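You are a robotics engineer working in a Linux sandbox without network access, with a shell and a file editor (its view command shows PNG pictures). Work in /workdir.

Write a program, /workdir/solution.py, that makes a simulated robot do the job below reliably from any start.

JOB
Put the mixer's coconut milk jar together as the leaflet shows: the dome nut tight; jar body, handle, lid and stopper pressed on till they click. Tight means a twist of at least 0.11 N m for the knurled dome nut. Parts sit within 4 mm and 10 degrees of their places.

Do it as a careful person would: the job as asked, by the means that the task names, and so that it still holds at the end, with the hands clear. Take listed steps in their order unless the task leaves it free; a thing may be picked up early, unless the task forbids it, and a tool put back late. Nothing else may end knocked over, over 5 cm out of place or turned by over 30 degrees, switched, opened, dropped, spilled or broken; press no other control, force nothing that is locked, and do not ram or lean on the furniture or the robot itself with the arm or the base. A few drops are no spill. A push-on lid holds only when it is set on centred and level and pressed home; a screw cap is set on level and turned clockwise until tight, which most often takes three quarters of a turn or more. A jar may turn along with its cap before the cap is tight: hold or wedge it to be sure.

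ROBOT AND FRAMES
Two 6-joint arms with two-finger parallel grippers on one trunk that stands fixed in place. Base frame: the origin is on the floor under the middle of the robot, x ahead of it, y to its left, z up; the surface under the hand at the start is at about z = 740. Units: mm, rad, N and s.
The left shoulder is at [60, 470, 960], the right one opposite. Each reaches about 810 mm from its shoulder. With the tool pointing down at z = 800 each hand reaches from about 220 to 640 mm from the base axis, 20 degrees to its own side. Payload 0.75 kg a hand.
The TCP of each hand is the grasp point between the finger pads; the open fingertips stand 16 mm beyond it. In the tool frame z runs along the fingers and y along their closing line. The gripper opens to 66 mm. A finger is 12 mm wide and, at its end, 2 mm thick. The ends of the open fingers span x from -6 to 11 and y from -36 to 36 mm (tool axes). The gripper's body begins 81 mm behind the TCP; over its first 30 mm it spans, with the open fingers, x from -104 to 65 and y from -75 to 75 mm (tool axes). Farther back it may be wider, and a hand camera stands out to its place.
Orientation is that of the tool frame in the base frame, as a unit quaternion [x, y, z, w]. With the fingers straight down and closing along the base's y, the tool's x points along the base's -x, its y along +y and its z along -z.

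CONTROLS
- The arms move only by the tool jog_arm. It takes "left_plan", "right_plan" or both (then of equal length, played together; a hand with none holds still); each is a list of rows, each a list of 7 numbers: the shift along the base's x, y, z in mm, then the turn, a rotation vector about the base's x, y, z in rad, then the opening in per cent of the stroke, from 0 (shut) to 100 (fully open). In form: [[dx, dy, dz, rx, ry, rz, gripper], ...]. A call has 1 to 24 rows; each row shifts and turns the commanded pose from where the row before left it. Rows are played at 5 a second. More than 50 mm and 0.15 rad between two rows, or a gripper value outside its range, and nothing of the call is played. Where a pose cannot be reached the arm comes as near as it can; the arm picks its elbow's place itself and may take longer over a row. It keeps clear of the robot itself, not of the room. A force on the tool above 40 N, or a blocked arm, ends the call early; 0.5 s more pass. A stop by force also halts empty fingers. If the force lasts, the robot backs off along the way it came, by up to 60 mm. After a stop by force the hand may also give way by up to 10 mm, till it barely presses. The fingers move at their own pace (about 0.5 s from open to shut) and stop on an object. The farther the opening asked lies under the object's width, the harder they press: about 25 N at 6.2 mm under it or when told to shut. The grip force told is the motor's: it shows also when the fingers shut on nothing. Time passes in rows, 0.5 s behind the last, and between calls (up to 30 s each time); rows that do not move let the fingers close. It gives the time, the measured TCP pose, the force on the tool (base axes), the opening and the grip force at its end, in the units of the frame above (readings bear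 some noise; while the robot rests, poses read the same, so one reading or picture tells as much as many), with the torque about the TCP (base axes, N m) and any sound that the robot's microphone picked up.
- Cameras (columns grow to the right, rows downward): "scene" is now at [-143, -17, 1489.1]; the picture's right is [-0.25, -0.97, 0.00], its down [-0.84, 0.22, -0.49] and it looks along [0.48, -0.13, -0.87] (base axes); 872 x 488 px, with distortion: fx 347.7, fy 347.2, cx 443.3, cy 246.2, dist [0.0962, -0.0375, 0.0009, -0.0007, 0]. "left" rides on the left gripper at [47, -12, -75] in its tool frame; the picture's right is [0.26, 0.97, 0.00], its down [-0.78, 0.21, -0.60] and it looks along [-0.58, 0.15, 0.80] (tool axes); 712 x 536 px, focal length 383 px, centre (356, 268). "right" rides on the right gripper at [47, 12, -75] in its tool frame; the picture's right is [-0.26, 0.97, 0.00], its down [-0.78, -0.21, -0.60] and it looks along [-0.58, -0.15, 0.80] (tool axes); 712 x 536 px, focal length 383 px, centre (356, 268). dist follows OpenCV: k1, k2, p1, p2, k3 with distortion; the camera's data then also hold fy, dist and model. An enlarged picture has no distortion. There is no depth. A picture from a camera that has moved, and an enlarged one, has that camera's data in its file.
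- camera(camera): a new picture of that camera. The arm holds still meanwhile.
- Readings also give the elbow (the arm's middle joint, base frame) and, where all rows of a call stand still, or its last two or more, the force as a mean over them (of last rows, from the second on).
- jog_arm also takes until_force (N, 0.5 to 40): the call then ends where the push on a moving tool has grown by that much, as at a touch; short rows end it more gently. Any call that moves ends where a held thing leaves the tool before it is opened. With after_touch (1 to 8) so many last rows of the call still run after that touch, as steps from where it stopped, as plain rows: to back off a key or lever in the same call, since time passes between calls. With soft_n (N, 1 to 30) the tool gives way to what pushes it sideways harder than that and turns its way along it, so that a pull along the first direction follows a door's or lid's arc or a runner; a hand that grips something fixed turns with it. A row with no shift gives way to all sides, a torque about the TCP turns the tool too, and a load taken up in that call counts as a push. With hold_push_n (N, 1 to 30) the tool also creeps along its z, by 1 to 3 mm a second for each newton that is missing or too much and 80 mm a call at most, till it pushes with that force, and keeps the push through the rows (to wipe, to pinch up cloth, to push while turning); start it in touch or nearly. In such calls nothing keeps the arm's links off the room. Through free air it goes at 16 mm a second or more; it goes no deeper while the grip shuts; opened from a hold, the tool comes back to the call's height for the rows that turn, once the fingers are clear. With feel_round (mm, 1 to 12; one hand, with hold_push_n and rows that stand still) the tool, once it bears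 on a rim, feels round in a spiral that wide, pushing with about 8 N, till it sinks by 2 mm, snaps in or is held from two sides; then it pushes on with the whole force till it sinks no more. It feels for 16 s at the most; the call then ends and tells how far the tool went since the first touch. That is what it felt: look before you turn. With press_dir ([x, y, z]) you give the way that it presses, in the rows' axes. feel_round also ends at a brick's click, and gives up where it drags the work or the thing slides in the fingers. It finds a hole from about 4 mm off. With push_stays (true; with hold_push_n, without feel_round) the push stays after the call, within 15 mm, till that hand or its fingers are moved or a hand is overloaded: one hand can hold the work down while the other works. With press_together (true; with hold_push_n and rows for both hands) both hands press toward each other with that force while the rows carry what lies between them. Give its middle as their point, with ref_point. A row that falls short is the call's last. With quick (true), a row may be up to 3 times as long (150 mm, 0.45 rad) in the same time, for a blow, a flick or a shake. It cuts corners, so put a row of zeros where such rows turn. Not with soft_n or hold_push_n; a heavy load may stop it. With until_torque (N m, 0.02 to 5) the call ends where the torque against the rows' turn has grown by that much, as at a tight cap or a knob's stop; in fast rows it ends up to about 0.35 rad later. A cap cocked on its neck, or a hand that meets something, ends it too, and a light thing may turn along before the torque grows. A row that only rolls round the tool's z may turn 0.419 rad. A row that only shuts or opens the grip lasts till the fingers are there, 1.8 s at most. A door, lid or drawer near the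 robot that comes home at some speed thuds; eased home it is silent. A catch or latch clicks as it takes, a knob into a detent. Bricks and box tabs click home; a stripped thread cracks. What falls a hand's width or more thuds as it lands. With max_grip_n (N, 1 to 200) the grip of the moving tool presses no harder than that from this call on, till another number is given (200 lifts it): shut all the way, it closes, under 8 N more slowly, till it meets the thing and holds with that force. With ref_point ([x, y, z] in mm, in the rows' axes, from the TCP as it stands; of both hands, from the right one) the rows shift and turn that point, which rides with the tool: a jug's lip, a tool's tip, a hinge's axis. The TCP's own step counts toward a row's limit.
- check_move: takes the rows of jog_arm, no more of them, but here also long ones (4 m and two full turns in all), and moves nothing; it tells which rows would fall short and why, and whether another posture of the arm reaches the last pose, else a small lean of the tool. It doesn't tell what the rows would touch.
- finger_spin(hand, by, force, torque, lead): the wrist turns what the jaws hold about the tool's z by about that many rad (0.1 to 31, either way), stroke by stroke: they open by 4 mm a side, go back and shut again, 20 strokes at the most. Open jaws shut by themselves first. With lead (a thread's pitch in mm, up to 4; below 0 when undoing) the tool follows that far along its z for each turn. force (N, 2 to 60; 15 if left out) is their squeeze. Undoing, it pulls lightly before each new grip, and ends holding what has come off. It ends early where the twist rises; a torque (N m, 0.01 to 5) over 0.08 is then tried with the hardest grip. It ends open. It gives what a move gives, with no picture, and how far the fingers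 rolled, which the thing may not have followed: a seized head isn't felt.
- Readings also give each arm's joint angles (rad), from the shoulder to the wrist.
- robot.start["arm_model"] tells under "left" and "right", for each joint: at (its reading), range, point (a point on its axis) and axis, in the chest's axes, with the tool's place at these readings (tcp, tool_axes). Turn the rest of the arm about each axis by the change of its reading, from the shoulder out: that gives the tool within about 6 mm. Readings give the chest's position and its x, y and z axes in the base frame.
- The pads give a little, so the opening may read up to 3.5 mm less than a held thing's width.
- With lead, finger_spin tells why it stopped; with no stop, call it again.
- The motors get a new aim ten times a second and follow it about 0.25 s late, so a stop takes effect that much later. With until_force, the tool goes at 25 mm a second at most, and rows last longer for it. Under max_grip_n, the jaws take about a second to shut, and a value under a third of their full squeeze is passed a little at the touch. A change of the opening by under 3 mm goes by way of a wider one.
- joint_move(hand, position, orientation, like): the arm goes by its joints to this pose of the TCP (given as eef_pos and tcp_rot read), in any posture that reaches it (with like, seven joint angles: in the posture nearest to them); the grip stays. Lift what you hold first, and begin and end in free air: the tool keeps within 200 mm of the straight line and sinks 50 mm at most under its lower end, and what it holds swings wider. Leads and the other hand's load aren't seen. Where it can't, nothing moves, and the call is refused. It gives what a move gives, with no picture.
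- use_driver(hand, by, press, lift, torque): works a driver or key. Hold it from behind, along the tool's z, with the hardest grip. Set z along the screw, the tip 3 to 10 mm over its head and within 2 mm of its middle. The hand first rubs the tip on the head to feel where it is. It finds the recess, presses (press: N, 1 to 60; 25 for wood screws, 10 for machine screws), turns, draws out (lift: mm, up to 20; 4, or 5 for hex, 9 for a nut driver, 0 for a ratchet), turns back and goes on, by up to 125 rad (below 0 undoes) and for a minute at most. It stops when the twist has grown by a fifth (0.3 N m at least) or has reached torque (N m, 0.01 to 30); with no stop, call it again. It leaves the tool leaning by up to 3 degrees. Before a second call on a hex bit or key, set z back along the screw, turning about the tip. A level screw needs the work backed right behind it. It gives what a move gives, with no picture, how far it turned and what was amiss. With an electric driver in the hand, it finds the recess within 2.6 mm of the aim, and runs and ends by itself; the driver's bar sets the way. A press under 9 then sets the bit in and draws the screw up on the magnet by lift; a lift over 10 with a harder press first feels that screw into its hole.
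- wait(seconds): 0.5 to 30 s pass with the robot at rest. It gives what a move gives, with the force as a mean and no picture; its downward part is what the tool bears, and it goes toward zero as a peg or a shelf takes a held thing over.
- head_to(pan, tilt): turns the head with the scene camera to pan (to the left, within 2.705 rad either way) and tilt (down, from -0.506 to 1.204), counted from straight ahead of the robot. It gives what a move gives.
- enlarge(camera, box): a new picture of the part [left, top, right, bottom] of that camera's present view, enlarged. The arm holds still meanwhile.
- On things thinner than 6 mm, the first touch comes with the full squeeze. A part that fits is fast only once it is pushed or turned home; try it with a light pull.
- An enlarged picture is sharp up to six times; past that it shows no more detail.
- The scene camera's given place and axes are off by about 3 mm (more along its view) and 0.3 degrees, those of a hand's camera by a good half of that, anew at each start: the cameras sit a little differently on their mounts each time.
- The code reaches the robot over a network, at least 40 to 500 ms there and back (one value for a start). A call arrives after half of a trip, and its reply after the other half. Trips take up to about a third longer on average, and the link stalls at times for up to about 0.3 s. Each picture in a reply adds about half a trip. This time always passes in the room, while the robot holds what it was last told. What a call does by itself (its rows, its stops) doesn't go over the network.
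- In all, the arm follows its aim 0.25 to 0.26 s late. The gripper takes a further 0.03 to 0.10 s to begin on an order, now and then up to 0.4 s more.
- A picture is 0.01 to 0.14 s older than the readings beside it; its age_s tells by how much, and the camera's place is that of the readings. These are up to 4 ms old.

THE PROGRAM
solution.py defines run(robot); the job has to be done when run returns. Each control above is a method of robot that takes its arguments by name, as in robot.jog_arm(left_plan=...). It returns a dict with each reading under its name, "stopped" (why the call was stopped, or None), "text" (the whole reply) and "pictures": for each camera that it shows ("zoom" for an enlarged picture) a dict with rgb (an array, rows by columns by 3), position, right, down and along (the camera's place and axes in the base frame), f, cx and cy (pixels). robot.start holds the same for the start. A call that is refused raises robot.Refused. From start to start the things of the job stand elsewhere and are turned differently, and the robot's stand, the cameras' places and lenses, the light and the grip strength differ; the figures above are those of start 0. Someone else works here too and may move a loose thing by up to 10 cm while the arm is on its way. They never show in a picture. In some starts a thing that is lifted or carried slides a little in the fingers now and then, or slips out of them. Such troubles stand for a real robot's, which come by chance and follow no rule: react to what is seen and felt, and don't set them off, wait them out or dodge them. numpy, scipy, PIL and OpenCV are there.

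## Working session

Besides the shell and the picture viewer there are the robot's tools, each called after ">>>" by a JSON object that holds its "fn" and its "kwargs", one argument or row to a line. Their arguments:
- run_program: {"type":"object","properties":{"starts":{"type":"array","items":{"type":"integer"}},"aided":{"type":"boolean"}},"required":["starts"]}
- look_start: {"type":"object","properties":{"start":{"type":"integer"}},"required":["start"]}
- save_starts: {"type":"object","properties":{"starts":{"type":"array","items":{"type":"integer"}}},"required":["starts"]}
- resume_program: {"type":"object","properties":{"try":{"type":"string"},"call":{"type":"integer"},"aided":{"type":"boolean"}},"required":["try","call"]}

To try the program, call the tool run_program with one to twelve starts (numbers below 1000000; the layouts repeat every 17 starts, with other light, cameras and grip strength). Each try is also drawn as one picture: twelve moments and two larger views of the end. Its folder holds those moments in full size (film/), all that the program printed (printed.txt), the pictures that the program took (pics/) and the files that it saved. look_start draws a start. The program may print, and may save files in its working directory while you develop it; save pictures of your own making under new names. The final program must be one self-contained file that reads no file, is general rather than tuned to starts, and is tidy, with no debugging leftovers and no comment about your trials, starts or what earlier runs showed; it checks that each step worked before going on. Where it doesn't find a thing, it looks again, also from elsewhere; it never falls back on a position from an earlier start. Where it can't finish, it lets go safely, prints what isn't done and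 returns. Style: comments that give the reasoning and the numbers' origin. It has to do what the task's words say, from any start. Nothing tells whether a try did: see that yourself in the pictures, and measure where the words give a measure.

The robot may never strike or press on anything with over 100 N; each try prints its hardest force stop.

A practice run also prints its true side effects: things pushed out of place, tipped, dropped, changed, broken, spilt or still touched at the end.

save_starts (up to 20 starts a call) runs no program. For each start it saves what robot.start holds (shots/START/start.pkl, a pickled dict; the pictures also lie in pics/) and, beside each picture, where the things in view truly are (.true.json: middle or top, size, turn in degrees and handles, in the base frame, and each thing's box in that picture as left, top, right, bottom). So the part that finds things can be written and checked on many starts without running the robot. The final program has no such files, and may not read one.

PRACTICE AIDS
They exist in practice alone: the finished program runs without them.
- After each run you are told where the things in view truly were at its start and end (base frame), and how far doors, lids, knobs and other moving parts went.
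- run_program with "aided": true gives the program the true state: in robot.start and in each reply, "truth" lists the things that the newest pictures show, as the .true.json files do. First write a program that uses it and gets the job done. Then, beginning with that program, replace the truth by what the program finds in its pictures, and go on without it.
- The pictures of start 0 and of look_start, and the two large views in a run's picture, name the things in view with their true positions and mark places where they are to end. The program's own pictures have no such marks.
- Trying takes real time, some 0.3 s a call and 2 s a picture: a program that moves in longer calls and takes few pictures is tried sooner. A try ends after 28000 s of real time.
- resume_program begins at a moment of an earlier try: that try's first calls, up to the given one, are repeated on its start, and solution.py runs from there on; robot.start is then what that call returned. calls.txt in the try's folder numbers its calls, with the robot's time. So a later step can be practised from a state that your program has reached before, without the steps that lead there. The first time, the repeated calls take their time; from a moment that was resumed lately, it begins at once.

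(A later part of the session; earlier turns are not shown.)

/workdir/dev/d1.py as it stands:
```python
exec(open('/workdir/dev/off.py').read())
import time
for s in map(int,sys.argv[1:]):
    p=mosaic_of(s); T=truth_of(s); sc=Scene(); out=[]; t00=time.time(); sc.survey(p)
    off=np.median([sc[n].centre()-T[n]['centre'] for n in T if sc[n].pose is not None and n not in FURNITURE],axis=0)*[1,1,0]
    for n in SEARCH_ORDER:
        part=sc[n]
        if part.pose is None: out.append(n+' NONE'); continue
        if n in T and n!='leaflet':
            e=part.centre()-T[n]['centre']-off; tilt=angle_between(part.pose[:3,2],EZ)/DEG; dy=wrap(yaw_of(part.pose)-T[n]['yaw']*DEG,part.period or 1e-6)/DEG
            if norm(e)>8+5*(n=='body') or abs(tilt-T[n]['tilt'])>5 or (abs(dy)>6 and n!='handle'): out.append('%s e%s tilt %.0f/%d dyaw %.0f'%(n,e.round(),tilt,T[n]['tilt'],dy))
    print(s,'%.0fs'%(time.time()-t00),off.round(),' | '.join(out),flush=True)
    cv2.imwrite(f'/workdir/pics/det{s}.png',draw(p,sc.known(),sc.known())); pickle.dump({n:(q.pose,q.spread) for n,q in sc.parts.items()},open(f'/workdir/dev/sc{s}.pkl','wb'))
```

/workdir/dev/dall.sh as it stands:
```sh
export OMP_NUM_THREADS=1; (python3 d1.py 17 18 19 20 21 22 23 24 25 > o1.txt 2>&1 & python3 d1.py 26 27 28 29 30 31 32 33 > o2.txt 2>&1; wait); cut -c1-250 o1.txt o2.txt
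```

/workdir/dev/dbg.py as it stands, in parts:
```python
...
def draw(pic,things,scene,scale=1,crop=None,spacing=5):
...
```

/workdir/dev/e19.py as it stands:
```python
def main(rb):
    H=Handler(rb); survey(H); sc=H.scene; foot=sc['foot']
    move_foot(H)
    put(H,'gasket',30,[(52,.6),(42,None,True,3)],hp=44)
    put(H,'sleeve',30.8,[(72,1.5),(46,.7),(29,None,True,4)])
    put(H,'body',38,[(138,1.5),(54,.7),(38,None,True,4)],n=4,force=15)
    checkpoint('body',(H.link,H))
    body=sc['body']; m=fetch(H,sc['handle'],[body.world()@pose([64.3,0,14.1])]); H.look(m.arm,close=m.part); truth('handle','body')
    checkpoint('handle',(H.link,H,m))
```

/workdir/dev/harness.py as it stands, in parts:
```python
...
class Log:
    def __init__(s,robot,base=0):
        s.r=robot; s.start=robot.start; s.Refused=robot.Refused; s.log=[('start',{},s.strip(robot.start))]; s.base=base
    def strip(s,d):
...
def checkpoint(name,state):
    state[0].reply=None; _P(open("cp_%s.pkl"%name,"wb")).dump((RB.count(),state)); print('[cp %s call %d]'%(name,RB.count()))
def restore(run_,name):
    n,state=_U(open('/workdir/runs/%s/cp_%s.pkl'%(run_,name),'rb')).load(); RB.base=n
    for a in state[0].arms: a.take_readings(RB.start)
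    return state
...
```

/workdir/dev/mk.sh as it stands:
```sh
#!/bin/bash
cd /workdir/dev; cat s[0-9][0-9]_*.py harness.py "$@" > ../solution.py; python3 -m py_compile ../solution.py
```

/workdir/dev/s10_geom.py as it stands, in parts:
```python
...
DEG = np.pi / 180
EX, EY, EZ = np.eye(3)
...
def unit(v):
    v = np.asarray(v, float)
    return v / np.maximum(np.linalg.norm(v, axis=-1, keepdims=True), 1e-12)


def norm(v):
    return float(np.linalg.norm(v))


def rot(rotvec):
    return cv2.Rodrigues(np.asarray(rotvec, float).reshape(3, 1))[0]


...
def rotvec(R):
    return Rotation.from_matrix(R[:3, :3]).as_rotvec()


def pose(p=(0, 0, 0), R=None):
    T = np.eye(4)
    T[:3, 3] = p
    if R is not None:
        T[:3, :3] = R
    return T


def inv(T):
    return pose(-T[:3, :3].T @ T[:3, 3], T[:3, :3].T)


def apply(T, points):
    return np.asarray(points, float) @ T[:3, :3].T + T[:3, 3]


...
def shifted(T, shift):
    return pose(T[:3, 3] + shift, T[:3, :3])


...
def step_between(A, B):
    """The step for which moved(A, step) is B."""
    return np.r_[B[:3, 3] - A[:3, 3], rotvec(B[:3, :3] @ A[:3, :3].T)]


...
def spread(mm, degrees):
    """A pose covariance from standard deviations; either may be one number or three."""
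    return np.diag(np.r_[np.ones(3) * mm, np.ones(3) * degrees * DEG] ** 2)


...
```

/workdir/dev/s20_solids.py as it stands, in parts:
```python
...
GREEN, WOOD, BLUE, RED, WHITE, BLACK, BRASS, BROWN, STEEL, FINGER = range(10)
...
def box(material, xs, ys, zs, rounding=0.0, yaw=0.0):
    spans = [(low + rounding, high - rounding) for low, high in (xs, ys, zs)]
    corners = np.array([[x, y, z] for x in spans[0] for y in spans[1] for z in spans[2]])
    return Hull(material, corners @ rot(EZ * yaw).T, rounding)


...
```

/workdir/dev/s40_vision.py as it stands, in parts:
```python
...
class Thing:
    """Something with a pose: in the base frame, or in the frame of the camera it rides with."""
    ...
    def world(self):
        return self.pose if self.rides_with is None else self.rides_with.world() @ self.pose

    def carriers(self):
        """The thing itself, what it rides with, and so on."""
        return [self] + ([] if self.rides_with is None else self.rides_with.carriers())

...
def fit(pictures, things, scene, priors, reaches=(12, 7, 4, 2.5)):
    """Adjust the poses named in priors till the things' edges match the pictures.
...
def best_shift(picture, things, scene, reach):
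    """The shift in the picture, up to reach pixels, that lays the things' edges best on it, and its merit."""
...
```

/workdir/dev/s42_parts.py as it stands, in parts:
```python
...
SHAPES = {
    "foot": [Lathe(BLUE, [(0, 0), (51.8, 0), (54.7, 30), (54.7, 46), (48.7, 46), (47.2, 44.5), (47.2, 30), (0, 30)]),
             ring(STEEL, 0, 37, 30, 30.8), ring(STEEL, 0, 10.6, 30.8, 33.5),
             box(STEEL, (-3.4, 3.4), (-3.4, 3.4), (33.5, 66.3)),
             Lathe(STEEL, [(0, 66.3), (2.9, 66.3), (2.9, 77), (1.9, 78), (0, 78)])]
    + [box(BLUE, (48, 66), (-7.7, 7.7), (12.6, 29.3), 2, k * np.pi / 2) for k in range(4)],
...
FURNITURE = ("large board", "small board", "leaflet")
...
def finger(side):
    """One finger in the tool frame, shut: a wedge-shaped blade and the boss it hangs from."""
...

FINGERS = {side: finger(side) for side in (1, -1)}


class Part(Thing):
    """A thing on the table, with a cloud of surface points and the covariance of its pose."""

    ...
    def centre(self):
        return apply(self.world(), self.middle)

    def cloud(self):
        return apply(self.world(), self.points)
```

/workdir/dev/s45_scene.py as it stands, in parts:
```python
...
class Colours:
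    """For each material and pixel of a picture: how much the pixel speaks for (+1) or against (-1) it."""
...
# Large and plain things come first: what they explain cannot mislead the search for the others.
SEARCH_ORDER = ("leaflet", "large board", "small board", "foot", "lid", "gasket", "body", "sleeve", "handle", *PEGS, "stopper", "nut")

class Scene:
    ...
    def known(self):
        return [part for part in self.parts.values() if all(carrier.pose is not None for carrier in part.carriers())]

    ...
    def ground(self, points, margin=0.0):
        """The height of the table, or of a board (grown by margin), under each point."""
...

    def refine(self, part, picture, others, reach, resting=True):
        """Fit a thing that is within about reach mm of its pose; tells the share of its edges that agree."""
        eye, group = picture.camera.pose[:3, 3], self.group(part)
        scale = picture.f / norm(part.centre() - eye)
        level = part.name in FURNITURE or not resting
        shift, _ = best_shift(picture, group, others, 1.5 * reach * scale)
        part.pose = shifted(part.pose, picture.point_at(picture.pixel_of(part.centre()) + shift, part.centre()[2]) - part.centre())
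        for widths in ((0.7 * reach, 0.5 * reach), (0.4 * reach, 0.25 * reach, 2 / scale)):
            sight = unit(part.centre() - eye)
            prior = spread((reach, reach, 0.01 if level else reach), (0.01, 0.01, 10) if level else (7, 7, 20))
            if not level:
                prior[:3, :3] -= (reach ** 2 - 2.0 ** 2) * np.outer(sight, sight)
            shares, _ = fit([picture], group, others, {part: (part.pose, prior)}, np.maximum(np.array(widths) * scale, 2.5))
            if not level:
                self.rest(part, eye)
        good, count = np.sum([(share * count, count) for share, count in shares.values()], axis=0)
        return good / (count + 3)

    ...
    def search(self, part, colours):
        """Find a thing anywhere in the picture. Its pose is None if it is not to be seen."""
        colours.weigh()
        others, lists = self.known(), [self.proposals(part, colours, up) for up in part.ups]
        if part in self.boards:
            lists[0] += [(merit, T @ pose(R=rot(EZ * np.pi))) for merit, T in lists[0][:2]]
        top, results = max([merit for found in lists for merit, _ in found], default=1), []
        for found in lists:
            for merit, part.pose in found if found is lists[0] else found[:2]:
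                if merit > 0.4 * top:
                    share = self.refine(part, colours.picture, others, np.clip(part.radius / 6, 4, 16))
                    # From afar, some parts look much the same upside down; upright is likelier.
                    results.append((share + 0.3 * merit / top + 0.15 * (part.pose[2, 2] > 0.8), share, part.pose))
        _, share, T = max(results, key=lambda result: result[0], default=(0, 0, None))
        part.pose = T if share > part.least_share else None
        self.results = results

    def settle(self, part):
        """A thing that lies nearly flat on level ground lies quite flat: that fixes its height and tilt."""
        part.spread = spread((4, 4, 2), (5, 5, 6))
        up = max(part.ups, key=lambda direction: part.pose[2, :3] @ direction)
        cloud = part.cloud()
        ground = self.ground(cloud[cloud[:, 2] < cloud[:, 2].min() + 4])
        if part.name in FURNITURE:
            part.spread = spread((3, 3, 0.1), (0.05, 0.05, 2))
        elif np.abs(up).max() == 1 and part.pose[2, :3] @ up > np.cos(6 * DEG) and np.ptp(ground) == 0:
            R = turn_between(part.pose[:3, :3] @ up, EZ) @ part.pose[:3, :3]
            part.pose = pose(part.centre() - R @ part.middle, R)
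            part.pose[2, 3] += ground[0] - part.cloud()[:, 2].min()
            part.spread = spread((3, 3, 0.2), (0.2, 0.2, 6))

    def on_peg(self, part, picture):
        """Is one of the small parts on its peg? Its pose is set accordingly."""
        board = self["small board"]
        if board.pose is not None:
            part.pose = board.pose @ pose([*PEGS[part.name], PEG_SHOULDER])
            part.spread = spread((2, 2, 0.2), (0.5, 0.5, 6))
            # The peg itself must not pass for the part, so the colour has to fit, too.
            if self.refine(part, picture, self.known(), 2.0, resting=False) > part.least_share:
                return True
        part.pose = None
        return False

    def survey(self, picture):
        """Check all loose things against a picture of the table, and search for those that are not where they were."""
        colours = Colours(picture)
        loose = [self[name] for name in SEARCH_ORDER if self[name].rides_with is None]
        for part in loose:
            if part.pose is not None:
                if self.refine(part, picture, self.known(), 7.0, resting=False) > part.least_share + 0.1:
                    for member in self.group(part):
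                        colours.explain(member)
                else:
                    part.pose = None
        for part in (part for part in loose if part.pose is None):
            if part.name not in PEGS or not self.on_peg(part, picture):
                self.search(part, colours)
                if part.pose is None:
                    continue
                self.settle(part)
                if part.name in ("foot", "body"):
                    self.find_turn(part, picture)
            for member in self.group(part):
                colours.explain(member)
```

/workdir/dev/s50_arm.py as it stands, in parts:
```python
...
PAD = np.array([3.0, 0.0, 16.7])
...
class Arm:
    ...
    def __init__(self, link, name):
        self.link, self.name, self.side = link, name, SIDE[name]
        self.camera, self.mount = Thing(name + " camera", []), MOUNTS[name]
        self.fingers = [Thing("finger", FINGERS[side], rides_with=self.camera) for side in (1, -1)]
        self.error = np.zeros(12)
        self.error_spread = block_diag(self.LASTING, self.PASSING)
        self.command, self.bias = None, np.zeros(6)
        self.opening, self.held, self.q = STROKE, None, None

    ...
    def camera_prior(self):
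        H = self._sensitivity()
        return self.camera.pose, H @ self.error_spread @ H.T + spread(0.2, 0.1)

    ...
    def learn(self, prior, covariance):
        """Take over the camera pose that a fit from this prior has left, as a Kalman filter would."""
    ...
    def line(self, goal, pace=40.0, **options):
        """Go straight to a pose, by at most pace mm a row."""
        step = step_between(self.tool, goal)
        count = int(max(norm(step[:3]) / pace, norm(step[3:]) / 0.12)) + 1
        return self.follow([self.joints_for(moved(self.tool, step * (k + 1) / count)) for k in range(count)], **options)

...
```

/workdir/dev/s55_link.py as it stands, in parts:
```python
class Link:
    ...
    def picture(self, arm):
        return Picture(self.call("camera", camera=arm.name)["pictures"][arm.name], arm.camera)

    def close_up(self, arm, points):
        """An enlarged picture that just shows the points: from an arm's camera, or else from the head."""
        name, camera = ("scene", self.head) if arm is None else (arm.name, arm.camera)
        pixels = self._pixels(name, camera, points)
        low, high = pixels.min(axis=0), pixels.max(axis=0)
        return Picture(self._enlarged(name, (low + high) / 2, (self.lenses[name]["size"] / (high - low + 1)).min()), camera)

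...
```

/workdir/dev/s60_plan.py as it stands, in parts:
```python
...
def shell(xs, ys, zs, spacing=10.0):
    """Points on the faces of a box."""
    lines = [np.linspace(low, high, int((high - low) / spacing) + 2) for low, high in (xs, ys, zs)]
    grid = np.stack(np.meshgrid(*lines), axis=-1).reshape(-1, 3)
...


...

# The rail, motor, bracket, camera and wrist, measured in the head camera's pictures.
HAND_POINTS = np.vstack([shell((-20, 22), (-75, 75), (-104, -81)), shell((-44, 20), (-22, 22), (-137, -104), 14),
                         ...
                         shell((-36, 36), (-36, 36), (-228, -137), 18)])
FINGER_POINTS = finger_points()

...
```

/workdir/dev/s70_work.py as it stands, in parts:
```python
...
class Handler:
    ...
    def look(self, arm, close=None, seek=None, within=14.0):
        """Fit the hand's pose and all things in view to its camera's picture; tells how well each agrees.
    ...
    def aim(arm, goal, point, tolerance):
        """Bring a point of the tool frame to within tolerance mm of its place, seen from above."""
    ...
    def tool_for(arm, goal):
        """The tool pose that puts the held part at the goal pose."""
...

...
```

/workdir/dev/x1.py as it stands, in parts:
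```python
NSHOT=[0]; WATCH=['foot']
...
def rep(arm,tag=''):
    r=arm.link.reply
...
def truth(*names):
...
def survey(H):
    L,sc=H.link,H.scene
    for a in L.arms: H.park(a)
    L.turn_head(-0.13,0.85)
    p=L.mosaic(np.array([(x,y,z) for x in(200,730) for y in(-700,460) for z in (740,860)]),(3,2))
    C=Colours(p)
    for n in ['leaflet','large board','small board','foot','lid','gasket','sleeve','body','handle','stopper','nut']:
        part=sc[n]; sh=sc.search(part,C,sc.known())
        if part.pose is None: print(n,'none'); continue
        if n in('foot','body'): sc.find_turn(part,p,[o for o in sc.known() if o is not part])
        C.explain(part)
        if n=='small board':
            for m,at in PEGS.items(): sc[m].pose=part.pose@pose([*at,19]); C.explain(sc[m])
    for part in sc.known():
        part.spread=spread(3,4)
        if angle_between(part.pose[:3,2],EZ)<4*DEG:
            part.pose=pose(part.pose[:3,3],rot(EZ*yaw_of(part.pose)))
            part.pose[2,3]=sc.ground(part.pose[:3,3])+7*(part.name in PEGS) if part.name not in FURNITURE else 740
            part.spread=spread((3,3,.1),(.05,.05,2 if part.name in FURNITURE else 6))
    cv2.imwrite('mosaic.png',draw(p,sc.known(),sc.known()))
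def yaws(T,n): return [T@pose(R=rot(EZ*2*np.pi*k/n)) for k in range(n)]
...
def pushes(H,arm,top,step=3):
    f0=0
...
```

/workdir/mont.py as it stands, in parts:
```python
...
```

View /workdir/pics/d3.png

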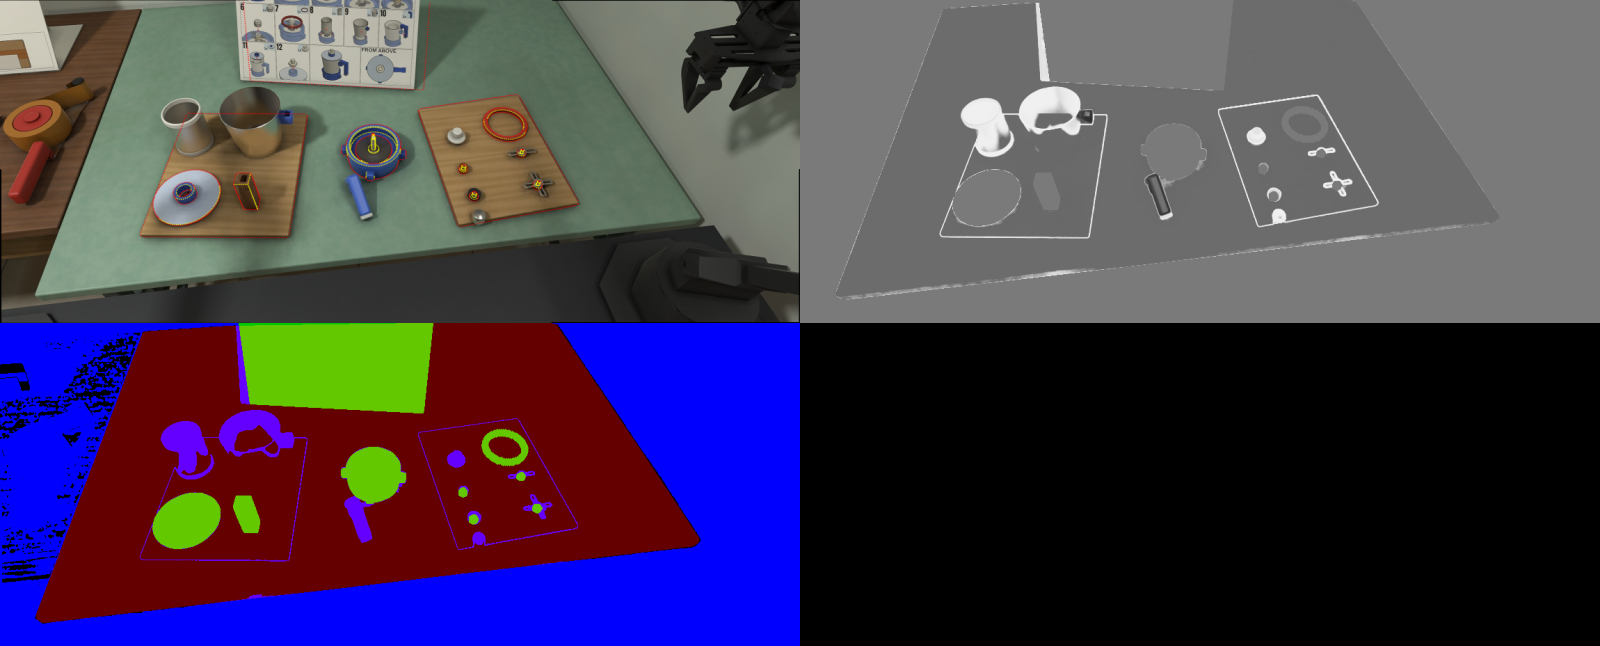

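```bash
cd /workdir/dev; python3 - <<'E'
s=open('s45_scene.py').read()
s=s.replace('"gasket", "body", "sleeve", "handle"','"gasket", "sleeve", "body", "handle"')
s=s.replace("""    def refine(self, part, picture, others, reach, resting=True):
        \"\"\"Fit a thing that is within about reach mm of its pose; tells the share of its edges that agree.\"\"\"
        eye, group = picture.camera.pose[:3, 3], self.group(part)
        scale = picture.f / norm(part.centre() - eye)
        level = part.name in FURNITURE or not resting
        shift, _ = best_shift(picture, group, others, 1.5 * reach * scale)
""","""    def refine(self, part, picture, others, within, resting=True):
        \"\"\"Fit a thing that is within so many mm of its pose; tells the share of its edges that agree.\"\"\"
        eye, group = picture.camera.pose[:3, 3], self.group(part)
        scale, reach = picture.f / norm(part.centre() - eye), min(within / 1.5, 14)
        level = part.name in FURNITURE or not resting
        shift, _ = best_shift(picture, group, others, within * scale)
""")
s=s.replace("np.clip(part.radius / 6, 4, 16))","np.clip(part.radius * (0.5 if part.name == \"body\" else 0.25), 6, 45))")
s=s.replace("self.known(), 2.0, resting=False)","self.known(), 3.0, resting=False)").replace("self.known(), 7.0, resting=False)","self.known(), 10.0, resting=False)")
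s=s.replace("""    def settle(self, part):""","""    def settle(self, part, eye):""").replace("self.settle(part)","self.settle(part, picture.camera.pose[:3, 3])")
s=s.replace("""        part.spread = spread((4, 4, 2), (5, 5, 6))
""","""        part.spread, sight = spread(3, 7), unit(part.centre() - eye)
        part.spread[:3, :3] += 7.0 ** 2 * np.outer(sight, sight)
""")
s=s.replace("np.ptp(ground) == 0:","np.ptp(ground) == 0:")
s=s.replace("ground = self.ground(cloud[cloud[:, 2] < cloud[:, 2].min() + 4])","low = cloud[cloud[:, 2] < cloud[:, 2].min() + 9]\n        ground = np.r_[self.ground(low, 6), self.ground(low, -6)]")
open('s45_scene.py','w').write(s)
E
bash dall.sh
```

```text
17 31s [-6.  5.  0.] handle e[-18.  -3.  31.] tilt 10/59 dyaw -5
18 24s [-0.  1.  0.] 
19 19s [ 4. -3.  0.] nut e[ 3.  1. -2.] tilt 0/86 dyaw -0
20 25s [ 2. -3.  0.] leaflet NONE
21 28s [2. 0. 0.] leaflet NONE | handle e[-0. -0. -4.] tilt 90/59 dyaw -66
22 20s [-0. -2.  0.] sleeve e[-14.  -3.  12.] tilt 1/0 dyaw -0 | handle e[-11.  14.   0.] tilt 91/48 dyaw 127
23 24s [-2. -2.  0.] sleeve e[-5. -1.  5.] tilt 4/13 dyaw 0
24 22s [3. 3. 0.] sleeve e[-3.  2.  4.] tilt 5/11 dyaw 0 | nut e[ 6. -6.  0.] tilt 0/180 dyaw -0
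25 21s [-2. -3.  0.] sleeve e[-6. -1.  5.] tilt 5/14 dyaw 0
26 30s [ 1. -2.  0.] 
27 24s [-4. -5.  0.] sleeve e[-0.  0.  3.] tilt 6/12 dyaw 0
28 21s [ 6. -5.  0.] sleeve e[-4. -2.  4.] tilt 5/14 dyaw -0
29 20s [2. 0. 0.] sleeve e[-2. -2.  3.] tilt 4/15 dyaw 0
30 23s [-0.  3.  0.] sleeve e[-2. -4.  3.] tilt 172/13 dyaw -0
31 27s [ 6. -2.  0.] 
32 21s [-1. 12.  0.] sleeve e[-10.  -3.   6.] tilt 1/10 dyaw -0 | handle e[-4. -6.  5.] tilt 60/48 dyaw -19
33 19s [ 4. -1.  0.] 
```

```bash
cd /workdir/dev; python3 - <<'E'
s=open('x1.py').read()
a=s.index("    C=Colours(p)"); b=s.index("    cv2.imwrite('mosaic.png'")
s=s[:a]+"    sc.survey(p); print('missing',[n for n in SHAPES if sc[n].pose is None])\n"+s[b:]
open('x1.py','w').write(s)
E
./mk.sh x1.py e19.py
```

```text
(no output)
```

>>> {"fn": "run_program", "kwargs": {
  "starts": [31],
  "aided": true
}}

```text
start 31: the program ran to its end; ended at 228 s after 148 calls; force stops 0; side effects: mj handle is still touched; picture: runs/032_start31/film.png
truly, at the start (base frame, mm): jar foot middle [465.0, -181.0, 779.0], turned -10.0 degrees; black seal bush middle [288.0, -340.0, 763.0], turned -90.0 degrees; four-armed beater middle [288.0, -470.0, 763.0], turned -90.0 degrees; brass spacer middle [353.0, -340.0, 763.0], turned -90.0 degrees; two-armed beater middle [368.0, -470.0, 763.0], turned -90.0 degrees; red gasket middle [489.0, -542.0, 754.0], turned -39.0 degrees; filter sleeve middle [474.0, 260.0, 789.0], turned -120.0 degrees; knurled dome nut middle [502.0, -448.0, 762.0], turned 6.0 degrees; jar body middle [492.0, 14.0, 804.0], turned 162.0 degrees; jar handle middle [279.0, -187.0, 755.0], turned 131.0 degrees; milk jar lid middle [324.0, 223.0, 766.0], turned -167.0 degrees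; white stopper middle [415.0, -435.0, 768.0], turned -95.0 degrees; jar parts board middle [365.0, 84.0, 788.0], turned -89.0 degrees; beater parts board middle [388.0, -415.0, 753.0], turned -90.0 degrees; jar leaflet middle [715.0, -239.0, 873.0], turned -85.0 degrees
truly, at the end (base frame, mm): jar foot middle [368.0, -133.0, 779.0], turned 1.0 degrees; black seal bush middle [288.0, -340.0, 763.0], turned -90.0 degrees; four-armed beater middle [288.0, -470.0, 763.0], turned -90.0 degrees; brass spacer middle [353.0, -340.0, 763.0], turned -90.0 degrees; two-armed beater middle [368.0, -470.0, 763.0], turned -90.0 degrees; red gasket middle [369.0, -133.0, 774.0], turned 29.0 degrees; filter sleeve middle [371.0, -133.0, 819.0], turned -76.0 degrees; jar body middle [369.0, -123.0, 831.0], turned 86.0 degrees; jar handle middle [360.0, -38.0, 893.0], turned 93.0 degrees; milk jar lid middle [324.0, 223.0, 766.0], turned -167.0 degrees; white stopper middle [415.0, -435.0, 768.0], turned -95.0 degrees; jar parts board middle [365.0, 84.0, 788.0], turned -89.0 degrees; jar leaflet middle [715.0, -239.0, 873.0], turned -85.0 degrees; beater parts board middle [388.0, -415.0, 753.0], turned -90.0 degrees; red tape gun middle [522.0, 518.0, 769.0], turned 0.0 degrees; brown carton right bottom flap middle [407.0, 708.0, 744.0], turned to -0.0 degrees (shut 90.0, open 0.0)
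truly, parts that move: brown carton right bottom flap turns from 90 (shut) to 0 (open) degrees: -0 at the start, -0 to -0 on the way, -0 at the end; brown carton back bottom flap turns from 90 (shut) to 0 (open) degrees: 0 at the start, 0 to 0 on the way, 0 at the end; brown carton right wall turns from 90 (shut) to 0 (open) degrees: 2 at the start, 2 to 2 on the way, 2 at the end
tool 0.7mm 0.1d | foot 0.93/42 0.8mm 0.2d
 look 26 #103 tool 0.3mm 0.2d | foot 0.99/20 0.2mm 0.3d
 look 27 #109 tool 0.0mm 0.1d | foot 0.98/46 0.2mm 0.1d | body 0.72/141 0.5mm 1.5d
  in hand [ 0.75  1.2  -0.63 -0.14 -0.35 -1.42]
  TRUE jar body [491.0, 13.0, 825.0] y162.0 t1
 look 28 #111 tool 0.9mm 0.3d | foot 0.69/83 1.2mm 1.0d | body 0.70/55 0.8mm 0.7d
h138 #112 tool [ 317.6 -126.4  980.1] F [-4.  -5.9 -3.2] w 4.5 
 look 29 #113 tool 0.4mm 0.2d | foot 0.73/84 0.9mm 0.2d | body 0.72/54 0.1mm 0.7d
  rel body [  0.5   0.7 137.5] tilt [ 0.  -0.1] yaw 0.4
  TRUE jar foot [368.0, -133.0, 779.0] y1.0 t0 | jar body [369.0, -123.0, 930.0] y87.0 t1
h54 #115 tool [ 316.9 -126.6  896.2] F [0.  1.  1.4] w 4.5 
 look 30 #116 tool 0.3mm 0.1d | foot 0.84/77 0.6mm 0.0d | body 0.68/54 1.9mm 1.0d
  rel body [ 0.9  0.1 52.7] tilt [-0.1 -0.6] yaw 0.1
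  TRUE jar foot [368.0, -133.0, 779.0] y1.0 t0 | jar body [370.0, -122.0, 846.0] y86.0 t0
h38 #121 tool [ 317.1 -125.7  880.7] F [0.4 0.4 3.9] w 4.5 
 look 31 #122 tool 0.2mm 0.1d | foot 0.94/81 0.6mm 0.3d | body 0.58/52 0.6mm 0.6d
  rel body [-0.3  0.1 39.4] tilt [-0.1  0.1] yaw -0.7
  TRUE jar foot [368.0, -133.0, 779.0] y1.0 t0 | jar body [369.0, -123.0, 832.0] y86.0 t0
press3 #123 tool [ 315.9 -125.1  880.1] F [0.9 2.1 4.9] w 4.0 
press6 #124 tool [ 316.1 -125.   879.5] F [ 2.4  0.6 12.2] w 4.0 ['heard: snap']
 look 32 #130 tool 0.8mm 0.2d | foot 0.71/203 0.7mm 0.4d | body 0.79/226 0.6mm 0.9d
  rel body [-0.  -0.6 37.9] tilt [0.1 0.9] yaw 0.2
  TRUE jar foot [368.0, -133.0, 779.0] y1.0 t0 | jar body [369.0, -123.0, 831.0] y86.0 t0
[cp body call 130]
plan 1.3s cost 10.7 [('right', 46, 10, [372.0, -69.0], [-0.0, -0.0, 1.0])]
MOVE handle right final True lean 46 10 q [ 0.39  0.62  1.99  0.89  1.07 -2.59] [ 0.98  0.77  0.98 -0.11  1.52 -0.6 ] lift 26 drop 50 goal [372. -69. 792.]
 look 33 #133 tool 1.2mm 0.2d | foot 0.79/187 0.1mm 0.1d | handle 0.75/129 6.7mm 4.6d
 look 34 #135 tool 2.0mm 0.3d | foot 0.94/43 1.1mm 0.5d
 look 35 #138 tool 0.8mm 0.2d | foot 0.99/26 2.0mm 0.9d
 look 36 #144 tool 0.6mm 0.1d | foot 0.80/81 1.0mm 1.7d | handle 0.64/175 1.2mm 1.2d
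  in hand [-0.37 -2.18  0.83  0.43 -0.18 -0.06]
  TRUE r handle [280.0, -186.0, 781.0] y128.0 t59
 look 37 #146 tool 0.4mm 0.1d | foot 0.00/4 0.6mm 6.5d | handle 0.91/65 0.6mm 1.7d
 look 38 #148 tool 0.1mm 0.0d | foot 0.00/3 0.2mm 0.2d | handle 0.82/158 1.0mm 0.8d
  TRUE jar body [369.0, -123.0, 831.0] y86.0 t0 | r handle [360.0, -38.0, 893.0] y93.0 t10
[cp handle call 148]
```

```bash
cd /workdir/runs/032_start31; python3 /workdir/mont.py /workdir/pics/m.png 2 0.62 look033.jpg look036.jpg look037.jpg look038.jpg
```

```text
(no output)
```

View /workdir/pics/m.png

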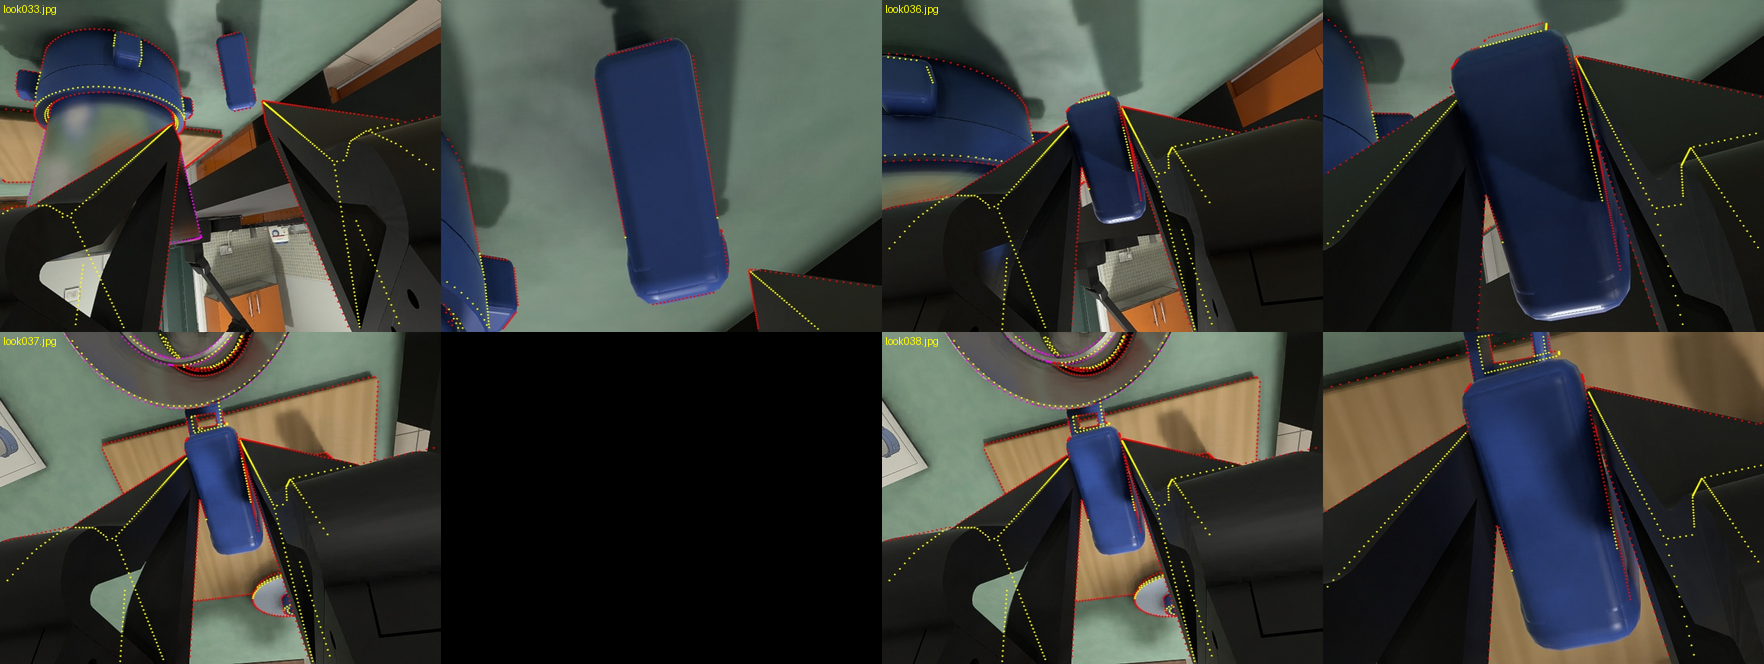

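```bash
cd /workdir/dev; python3 - <<'E'
s=open('s42_parts.py').read()
s=s.replace("""FINGERS = {side: finger(side) for side in (1, -1)}
""","""FINGERS = {side: finger(side) for side in (1, -1)}
# The rail, motor, bracket, camera and wrist in the tool frame, measured in the head camera's pictures.
HAND_BOXES = (((-20, 22), (-75, 75), (-104, -81)), ((-44, 20), (-22, 22), (-137, -104)), ((-118, -44), (-27, 27), (-146, -104)),
              ((22, 65), (-26, 26), (-98, -72)), ((-36, 36), (-36, 36), (-228, -137)))
""")
open('s42_parts.py','w').write(s)
s=open('s60_plan.py').read()
a=s.index("# The rail, motor"); b=s.index("FINGER_POINTS =")
s=s[:a]+"HAND_POINTS = np.vstack([shell(*spans, spacing) for spans, spacing in zip(HAND_BOXES, (10, 14, 14, 10, 18))])\n"+s[b:]
open('s60_plan.py','w').write(s)
s=open('s50_arm.py').read()
s=s.replace("""        self.error = np.zeros(12)
""","""        self.housing = Thing("hand", [box(FINGER, *spans) for spans in HAND_BOXES], inv(self.mount), self.camera)
        self.error = np.zeros(12)
""")
open('s50_arm.py','w').write(s)
E
cat > e20.py <<'E'
def side_view(H,arm,part,around):
    sc=H.scene; head=H.link.head; camera=arm.camera
    if not hasattr(arm,'housing'): arm.housing=Thing("hand", [box(FINGER, *spans) for spans in HAND_BOXES], inv(arm.mount), arm.camera)
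    pts=np.vstack([part.cloud(),around.cloud()]); far=H.link.close_up(None,pts); wide=H.link.picture(arm)
    hiding=sc.known()+arm.fingers+[arm.housing]; fixed=[t for t in sc.known() if camera not in t.carriers() and t.name!='leaflet']
    shift,m=best_shift(far,fixed,hiding,40); head.pose=head.pose@pose(R=rot(np.array([shift[1],-shift[0],0])/far.f)); print('head shift',shift,m)
    fit([far],fixed,hiding,{head:(head.pose,spread(4,0.2))},(8,5,3))
    start=part.pose; res=[]
    for a in (0,-10,10,-20,20):
        part.pose=inv(camera.pose)@arm.tool@pose(PAD)@pose(R=rot(EY*a*DEG))@pose(-PAD)@inv(arm.tool)@camera.pose@start
        sh,_=fit([wide,far],[part],hiding,{part:(part.pose,spread(4,5))},(24,16,10,6,4,3)); res.append((sh[part][0],a,part.pose)); print('  ',a,'%.2f/%d'%sh[part],step_between(start,part.pose)*[1,1,1,57,57,57])
    part.pose=max(res,key=lambda r:r[0])[2]
    prior=arm.camera_prior(); things=fixed+[part]
    pri={c:(c.pose,c.spread) for t in things for c in t.carriers() if isinstance(c,Part)}; pri[camera]=prior; pri[head]=(head.pose,spread(4,0.2))
    sh,sp=fit([wide,far],things,hiding,pri,(8,5,3)); arm.learn(prior,sp[camera]); NSHOT[0]+=1
    cv2.imwrite('look%03d.jpg'%NSHOT[0],np.hstack([draw(wide,things+arm.fingers,hiding)[:488],draw(far,things+arm.fingers,hiding)[:488]]))
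    print('side',NSHOT[0],'%.2f/%d'%sh[part],'%.2f/%d'%sh[around],np.sqrt(np.diag(sp[part]))*[1,1,1,57,57,57])
TIPH=np.array([6.1,0,55])
def hrel(H):
    sc=H.scene; T=inv(sc['body'].world()@pose([64.3,0,14.1]))@sc['handle'].world(); print('  peg',(apply(T,TIPH)-TIPH).round(2),'rot',(rotvec(T)/DEG).round(1),'centre',sc['handle'].centre().round(1),sc['body'].centre().round(1)); truth('handle','body')
def main(rb):
    _,H,m=restore('032_start31','handle'); sc=H.scene; arm=m.arm; part=sc['handle']; body=sc['body']
    goal=lambda h: shifted(body.world()@pose([64.3,0,14.1]),EZ*h)
    hrel(H); side_view(H,arm,part,body); hrel(H)
    arm.line(H.tool_for(arm,goal(24)),pace=12); side_view(H,arm,part,body); hrel(H)
    pt=lambda: apply(inv(arm.tool)@part.world(),TIPH)
    H.aim(arm,H.tool_for(arm,goal(20)),pt(),0.3); side_view(H,arm,part,body); hrel(H)
    H.aim(arm,H.tool_for(arm,goal(20)),pt(),0.3); hrel(H)
    checkpoint('over',(H.link,H,m))
    arm.line(H.tool_for(arm,goal(8)),pace=3,free=False); rep(arm,'in'); side_view(H,arm,part,body); hrel(H)
    arm.line(H.tool_for(arm,goal(0)),pace=3,free=False); rep(arm,'in'); side_view(H,arm,part,body); hrel(H)
    pushes(H,arm,15); H.look(arm); hrel(H)
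E
./mk.sh x1.py e20.py
```

```text
(no output)
```

>>> {"fn": "resume_program", "kwargs": {
  "try": "032_start31",
  "call": 148,
  "aided": true
}}

```text
start 31: the program crashed; ended at 224 s after 0 calls; force stops 0; side effects: mj handle is still touched; picture: runs/033_start31/film.png
truly, at the start (base frame, mm): jar foot middle [465.0, -181.0, 779.0], turned -10.0 degrees; black seal bush middle [288.0, -340.0, 763.0], turned -90.0 degrees; four-armed beater middle [288.0, -470.0, 763.0], turned -90.0 degrees; brass spacer middle [353.0, -340.0, 763.0], turned -90.0 degrees; two-armed beater middle [368.0, -470.0, 763.0], turned -90.0 degrees; red gasket middle [489.0, -542.0, 754.0], turned -39.0 degrees; filter sleeve middle [474.0, 260.0, 789.0], turned -120.0 degrees; knurled dome nut middle [502.0, -448.0, 762.0], turned 6.0 degrees; jar body middle [492.0, 14.0, 804.0], turned 162.0 degrees; jar handle middle [279.0, -187.0, 755.0], turned 131.0 degrees; milk jar lid middle [324.0, 223.0, 766.0], turned -167.0 degrees; white stopper middle [415.0, -435.0, 768.0], turned -95.0 degrees; jar parts board middle [365.0, 84.0, 788.0], turned -89.0 degrees; beater parts board middle [388.0, -415.0, 753.0], turned -90.0 degrees; jar leaflet middle [715.0, -239.0, 873.0], turned -85.0 degrees
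truly, at the end (base frame, mm): jar foot middle [367.0, -134.0, 779.0], turned -1.0 degrees; black seal bush middle [288.0, -340.0, 763.0], turned -90.0 degrees; four-armed beater middle [288.0, -470.0, 763.0], turned -90.0 degrees; brass spacer middle [353.0, -340.0, 763.0], turned -90.0 degrees; two-armed beater middle [368.0, -470.0, 763.0], turned -90.0 degrees; red gasket middle [368.0, -134.0, 774.0], turned 30.0 degrees; filter sleeve middle [367.0, -134.0, 819.0], turned -82.0 degrees; jar body middle [368.0, -124.0, 831.0], turned 85.0 degrees; jar handle middle [361.0, -38.0, 894.0], turned 92.0 degrees; milk jar lid middle [324.0, 223.0, 766.0], turned -167.0 degrees; white stopper middle [415.0, -435.0, 768.0], turned -95.0 degrees; jar parts board middle [365.0, 84.0, 788.0], turned -89.0 degrees; jar leaflet middle [715.0, -239.0, 873.0], turned -85.0 degrees; beater parts board middle [388.0, -415.0, 753.0], turned -90.0 degrees; red tape gun middle [522.0, 518.0, 769.0], turned 0.0 degrees; brown carton right bottom flap middle [407.0, 708.0, 744.0], turned to -0.0 degrees (shut 90.0, open 0.0)
truly, parts that move: brown carton right bottom flap turns from 90 (shut) to 0 (open) degrees: -0 at the start, -0 to -0 on the way, -0 at the end; brown carton back bottom flap turns from 90 (shut) to 0 (open) degrees: 0 at the start, 0 to 0 on the way, 0 at the end; brown carton right wall turns from 90 (shut) to 0 (open) degrees: 2 at the start, 2 to 2 on the way, 2 at the end
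  peg [-0.54  9.49 51.48] rot [-2.  -1.8  4.8] centre [369.9 -42.1 885.8] [ 374.4 -122.9  830.2]
Traceback (most recent call last):
  File "solution.py", line 1626, in run
    try: main(RB)
         ~~~~^^^^
  File "solution.py", line 1727, in main
    hrel(H); side_view(H,arm,part,body); hrel(H)
    ~~~~^^^
  File "solution.py", line 1723, in hrel
    sc=H.scene; T=inv(sc['body'].world()@pose([64.3,0,14.1]))@sc['handle'].world(); print('  peg',(apply(T,TIPH)-TIPH).round(2),'rot',(rotvec(T)/DEG).round(1),'centre',sc['handle'].centre().round(1),sc['body'].centre().round(1)); truth('handle','body')
                                                                                                                                                                                                                                      ~~~~~^^^^^^^^^^^^^^^^^
  File "solution.py", line 1644, in truth
    t=RB.last.get('truth'); t=t['things'] if isinstance(t,dict) else t
      ^^^^^^^^^^^
AttributeError: 'function' object has no attribute 'get'
```

```bash
cd /workdir/dev; sed -i 's/s.base=base$/s.base=base; s.last=robot.start/' harness.py; ./mk.sh x1.py e20.py
```

```text
(no output)
```

>>> {"fn": "resume_program", "kwargs": {
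  "try": "032_start31",
  "call": 148,
  "aided": true
}}

```text
start 31: the program crashed; ended at 225 s after 2 calls; force stops 0; side effects: mj handle is still touched; picture: runs/034_start31/film.png
truly, at the start (base frame, mm): jar foot middle [465.0, -181.0, 779.0], turned -10.0 degrees; black seal bush middle [288.0, -340.0, 763.0], turned -90.0 degrees; four-armed beater middle [288.0, -470.0, 763.0], turned -90.0 degrees; brass spacer middle [353.0, -340.0, 763.0], turned -90.0 degrees; two-armed beater middle [368.0, -470.0, 763.0], turned -90.0 degrees; red gasket middle [489.0, -542.0, 754.0], turned -39.0 degrees; filter sleeve middle [474.0, 260.0, 789.0], turned -120.0 degrees; knurled dome nut middle [502.0, -448.0, 762.0], turned 6.0 degrees; jar body middle [492.0, 14.0, 804.0], turned 162.0 degrees; jar handle middle [279.0, -187.0, 755.0], turned 131.0 degrees; milk jar lid middle [324.0, 223.0, 766.0], turned -167.0 degrees; white stopper middle [415.0, -435.0, 768.0], turned -95.0 degrees; jar parts board middle [365.0, 84.0, 788.0], turned -89.0 degrees; beater parts board middle [388.0, -415.0, 753.0], turned -90.0 degrees; jar leaflet middle [715.0, -239.0, 873.0], turned -85.0 degrees
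truly, at the end (base frame, mm): jar foot middle [367.0, -134.0, 779.0], turned -1.0 degrees; black seal bush middle [288.0, -340.0, 763.0], turned -90.0 degrees; four-armed beater middle [288.0, -470.0, 763.0], turned -90.0 degrees; brass spacer middle [353.0, -340.0, 763.0], turned -90.0 degrees; two-armed beater middle [368.0, -470.0, 763.0], turned -90.0 degrees; red gasket middle [368.0, -134.0, 774.0], turned 30.0 degrees; filter sleeve middle [367.0, -134.0, 819.0], turned -82.0 degrees; jar body middle [368.0, -124.0, 831.0], turned 85.0 degrees; jar handle middle [360.0, -38.0, 894.0], turned 92.0 degrees; milk jar lid middle [324.0, 223.0, 766.0], turned -167.0 degrees; white stopper middle [415.0, -435.0, 768.0], turned -95.0 degrees; jar parts board middle [365.0, 84.0, 788.0], turned -89.0 degrees; jar leaflet middle [715.0, -239.0, 873.0], turned -85.0 degrees; beater parts board middle [388.0, -415.0, 753.0], turned -90.0 degrees; red tape gun middle [522.0, 518.0, 769.0], turned 0.0 degrees; brown carton right bottom flap middle [407.0, 708.0, 744.0], turned to -0.0 degrees (shut 90.0, open 0.0)
truly, parts that move: brown carton right bottom flap turns from 90 (shut) to 0 (open) degrees: -0 at the start, -0 to -0 on the way, -0 at the end
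  peg [-0.66  9.49 51.19] rot [-2.  -1.8  4.8] centre [369.9 -42.2 885.5] [ 374.4 -122.9  830.2]
  TRUE jar body [368.0, -124.0, 831.0] y85.0 t0 | r handle [361.0, -38.0, 894.0] y92.0 t10
head shift [ 2.86 -3.81] 0.360915688270896
   0 0.79/146 [ 2.95  8.38  6.97 -6.65  1.48  1.12]
   -10 0.80/150 [ 2.72  8.93  7.19 -7.44  1.12  1.41]
   10 0.30/143 [-2.72 -6.63 -8.88  9.33 -2.09 -1.14]
   -20 0.29/140 [  6.91  21.54  12.5  -18.11   4.16   2.71]
   20 0.30/119 [ -7.38 -17.5  -17.78  19.01  -4.52  -3.13]
Traceback (most recent call last):
  File "solution.py", line 1626, in run
    try: main(RB)
         ~~~~^^^^
  File "solution.py", line 1727, in main
    hrel(H); side_view(H,arm,part,body); hrel(H)
             ~~~~~~~~~^^^^^^^^^^^^^^^^^
  File "solution.py", line 1719, in side_view
    cv2.imwrite('look%03d.jpg'%NSHOT[0],np.hstack([draw(wide,things+arm.fingers,hiding)[:488],draw(far,things+arm.fingers,hiding)[:488]]))
                                        ~~~~~~~~~^^^^^^^^^^^^^^^^^^^^^^^^^^^^^^^^^^^^^^^^^^^^^^^^^^^^^^^^^^^^^^^^^^^^^^^^^^^^^^^^^^^^^^^^
ValueError: all the input array dimensions except for the concatenation axis must match exactly, but along dimension 0, the array at index 0 has size 488 and the array at index 1 has size 487
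```

```bash
cd /workdir/dev; sed -i 's/\[:488\]/[:480]/g' e20.py; sed -i 's/for a in (0,-10,10,-20,20)/for a in (0,)/' e20.py; ./mk.sh x1.py e20.py
```

```text
(no output)
```

>>> {"fn": "resume_program", "kwargs": {
  "try": "032_start31",
  "call": 148,
  "aided": true
}}

```text
start 31: the program crashed; ended at 235 s after 11 calls; force stops 0; side effects: mj handle is still touched; mj handle does not stay where it was left; picture: runs/035_start31/film.png
truly, at the start (base frame, mm): jar foot middle [465.0, -181.0, 779.0], turned -10.0 degrees; black seal bush middle [288.0, -340.0, 763.0], turned -90.0 degrees; four-armed beater middle [288.0, -470.0, 763.0], turned -90.0 degrees; brass spacer middle [353.0, -340.0, 763.0], turned -90.0 degrees; two-armed beater middle [368.0, -470.0, 763.0], turned -90.0 degrees; red gasket middle [489.0, -542.0, 754.0], turned -39.0 degrees; filter sleeve middle [474.0, 260.0, 789.0], turned -120.0 degrees; knurled dome nut middle [502.0, -448.0, 762.0], turned 6.0 degrees; jar body middle [492.0, 14.0, 804.0], turned 162.0 degrees; jar handle middle [279.0, -187.0, 755.0], turned 131.0 degrees; milk jar lid middle [324.0, 223.0, 766.0], turned -167.0 degrees; white stopper middle [415.0, -435.0, 768.0], turned -95.0 degrees; jar parts board middle [365.0, 84.0, 788.0], turned -89.0 degrees; beater parts board middle [388.0, -415.0, 753.0], turned -90.0 degrees; jar leaflet middle [715.0, -239.0, 873.0], turned -85.0 degrees
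truly, at the end (base frame, mm): jar foot middle [367.0, -134.0, 779.0], turned -1.0 degrees; black seal bush middle [288.0, -340.0, 763.0], turned -90.0 degrees; four-armed beater middle [288.0, -470.0, 763.0], turned -90.0 degrees; brass spacer middle [353.0, -340.0, 763.0], turned -90.0 degrees; two-armed beater middle [368.0, -470.0, 763.0], turned -90.0 degrees; red gasket middle [368.0, -134.0, 774.0], turned 30.0 degrees; filter sleeve middle [367.0, -134.0, 819.0], turned -82.0 degrees; jar body middle [368.0, -124.0, 831.0], turned 85.0 degrees; jar handle middle [370.0, -46.0, 861.0], turned 87.0 degrees; milk jar lid middle [324.0, 223.0, 766.0], turned -167.0 degrees; jar parts board middle [365.0, 84.0, 788.0], turned -89.0 degrees; jar leaflet middle [715.0, -239.0, 873.0], turned -85.0 degrees; beater parts board middle [388.0, -415.0, 753.0], turned -90.0 degrees; red tape gun middle [522.0, 518.0, 769.0], turned 0.0 degrees; brown carton right bottom flap middle [407.0, 708.0, 744.0], turned to -0.0 degrees (shut 90.0, open 0.0); brown carton back bottom flap middle [403.0, 741.0, 751.0], turned to 0.0 degrees (shut 90.0, open 0.0)
truly, parts that move: brown carton right bottom flap turns from 90 (shut) to 0 (open) degrees: -0 at the start, -0 to -0 on the way, -0 at the end; brown carton back bottom flap turns from 90 (shut) to 0 (open) degrees: 0 at the start, 0 to 0 on the way, 0 at the end
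  peg [-0.66  9.49 51.19] rot [-2.  -1.8  4.8] centre [369.9 -42.2 885.5] [ 374.4 -122.9  830.2]
  TRUE jar body [368.0, -124.0, 831.0] y85.0 t0 | r handle [361.0, -38.0, 894.0] y92.0 t10
head shift [ 2.86 -3.81] 0.3610350192120878
   0 0.79/146 [ 2.93  8.38  6.99 -6.66  1.47  1.12]
side 1 0.82/160 0.71/273 [0.8  0.57 1.02 0.5  0.47 0.7 ]
  peg [ 3.72  9.41 48.62] rot [-1.7 -9.5  4.3] centre [370.  -37.1 885.6] [ 373.7 -123.6  830.4]
  TRUE jar body [368.0, -124.0, 831.0] y85.0 t0 | r handle [361.0, -38.0, 894.0] y92.0 t10
head shift [0. 0.] 0.44173739001118484
   0 0.76/128 [-0.18  1.21  1.63 -1.24  0.38 -0.61]
side 2 0.81/131 0.72/270 [1.01 0.47 1.08 0.43 0.71 0.81]
  peg [ 0.13 -0.72 22.7 ] rot [-0.2 -1.   0.9] centre [380.7 -43.5 856.9] [ 373.4 -123.6  830.4]
  TRUE jar body [368.0, -124.0, 831.0] y85.0 t0 | r handle [371.0, -44.0, 866.0] y88.0 t5
head shift [0. 0.] 0.43171476542093434
   0 0.78/139 [-0.88  0.17  2.   -0.41  0.49 -1.32]
side 3 0.79/139 0.72/269 [0.84 0.43 0.93 0.4  0.5  0.95]
  peg [-1.47 -0.45 16.64] rot [ 0.  -0.1  1.7] centre [380.6 -45.4 850.6] [ 373.8 -123.6  830.5]
  TRUE jar body [368.0, -124.0, 831.0] y85.0 t0 | r handle [370.0, -46.0, 861.0] y87.0 t5
Traceback (most recent call last):
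  File "solution.py", line 1626, in run
    try: main(RB)
         ~~~~^^^^
  File "solution.py", line 1731, in main
    H.aim(arm,H.tool_for(arm,goal(20)),pt(),0.3); hrel(H)
    ~~~~~^^^^^^^^^^^^^^^^^^^^^^^^^^^^^^^^^^^^^^^
  File "solution.py", line 1547, in aim
    arm.line(goal)
    ~~~~~~~~^^^^^^
  File "solution.py", line 1082, in line
    return self.follow([self.joints_for(moved(self.tool, step * (k + 1) / count)) for k in range(count)], **options)
                        ~~~~~~~~~~~~~~~^^^^^^^^^^^^^^^^^^^^^^^^^^^^^^^^^^^^^^^^^^
  File "solution.py", line 1022, in joints_for
    raise Setback("the %s arm cannot reach that far" % self.name)
<run_path>.Setback: the right arm cannot reach that far
```

```bash
cd /workdir/runs/035_start31; python3 /workdir/mont.py /workdir/pics/m.png 1 1.0 look001.jpg look003.jpg
```

```text
(no output)
```

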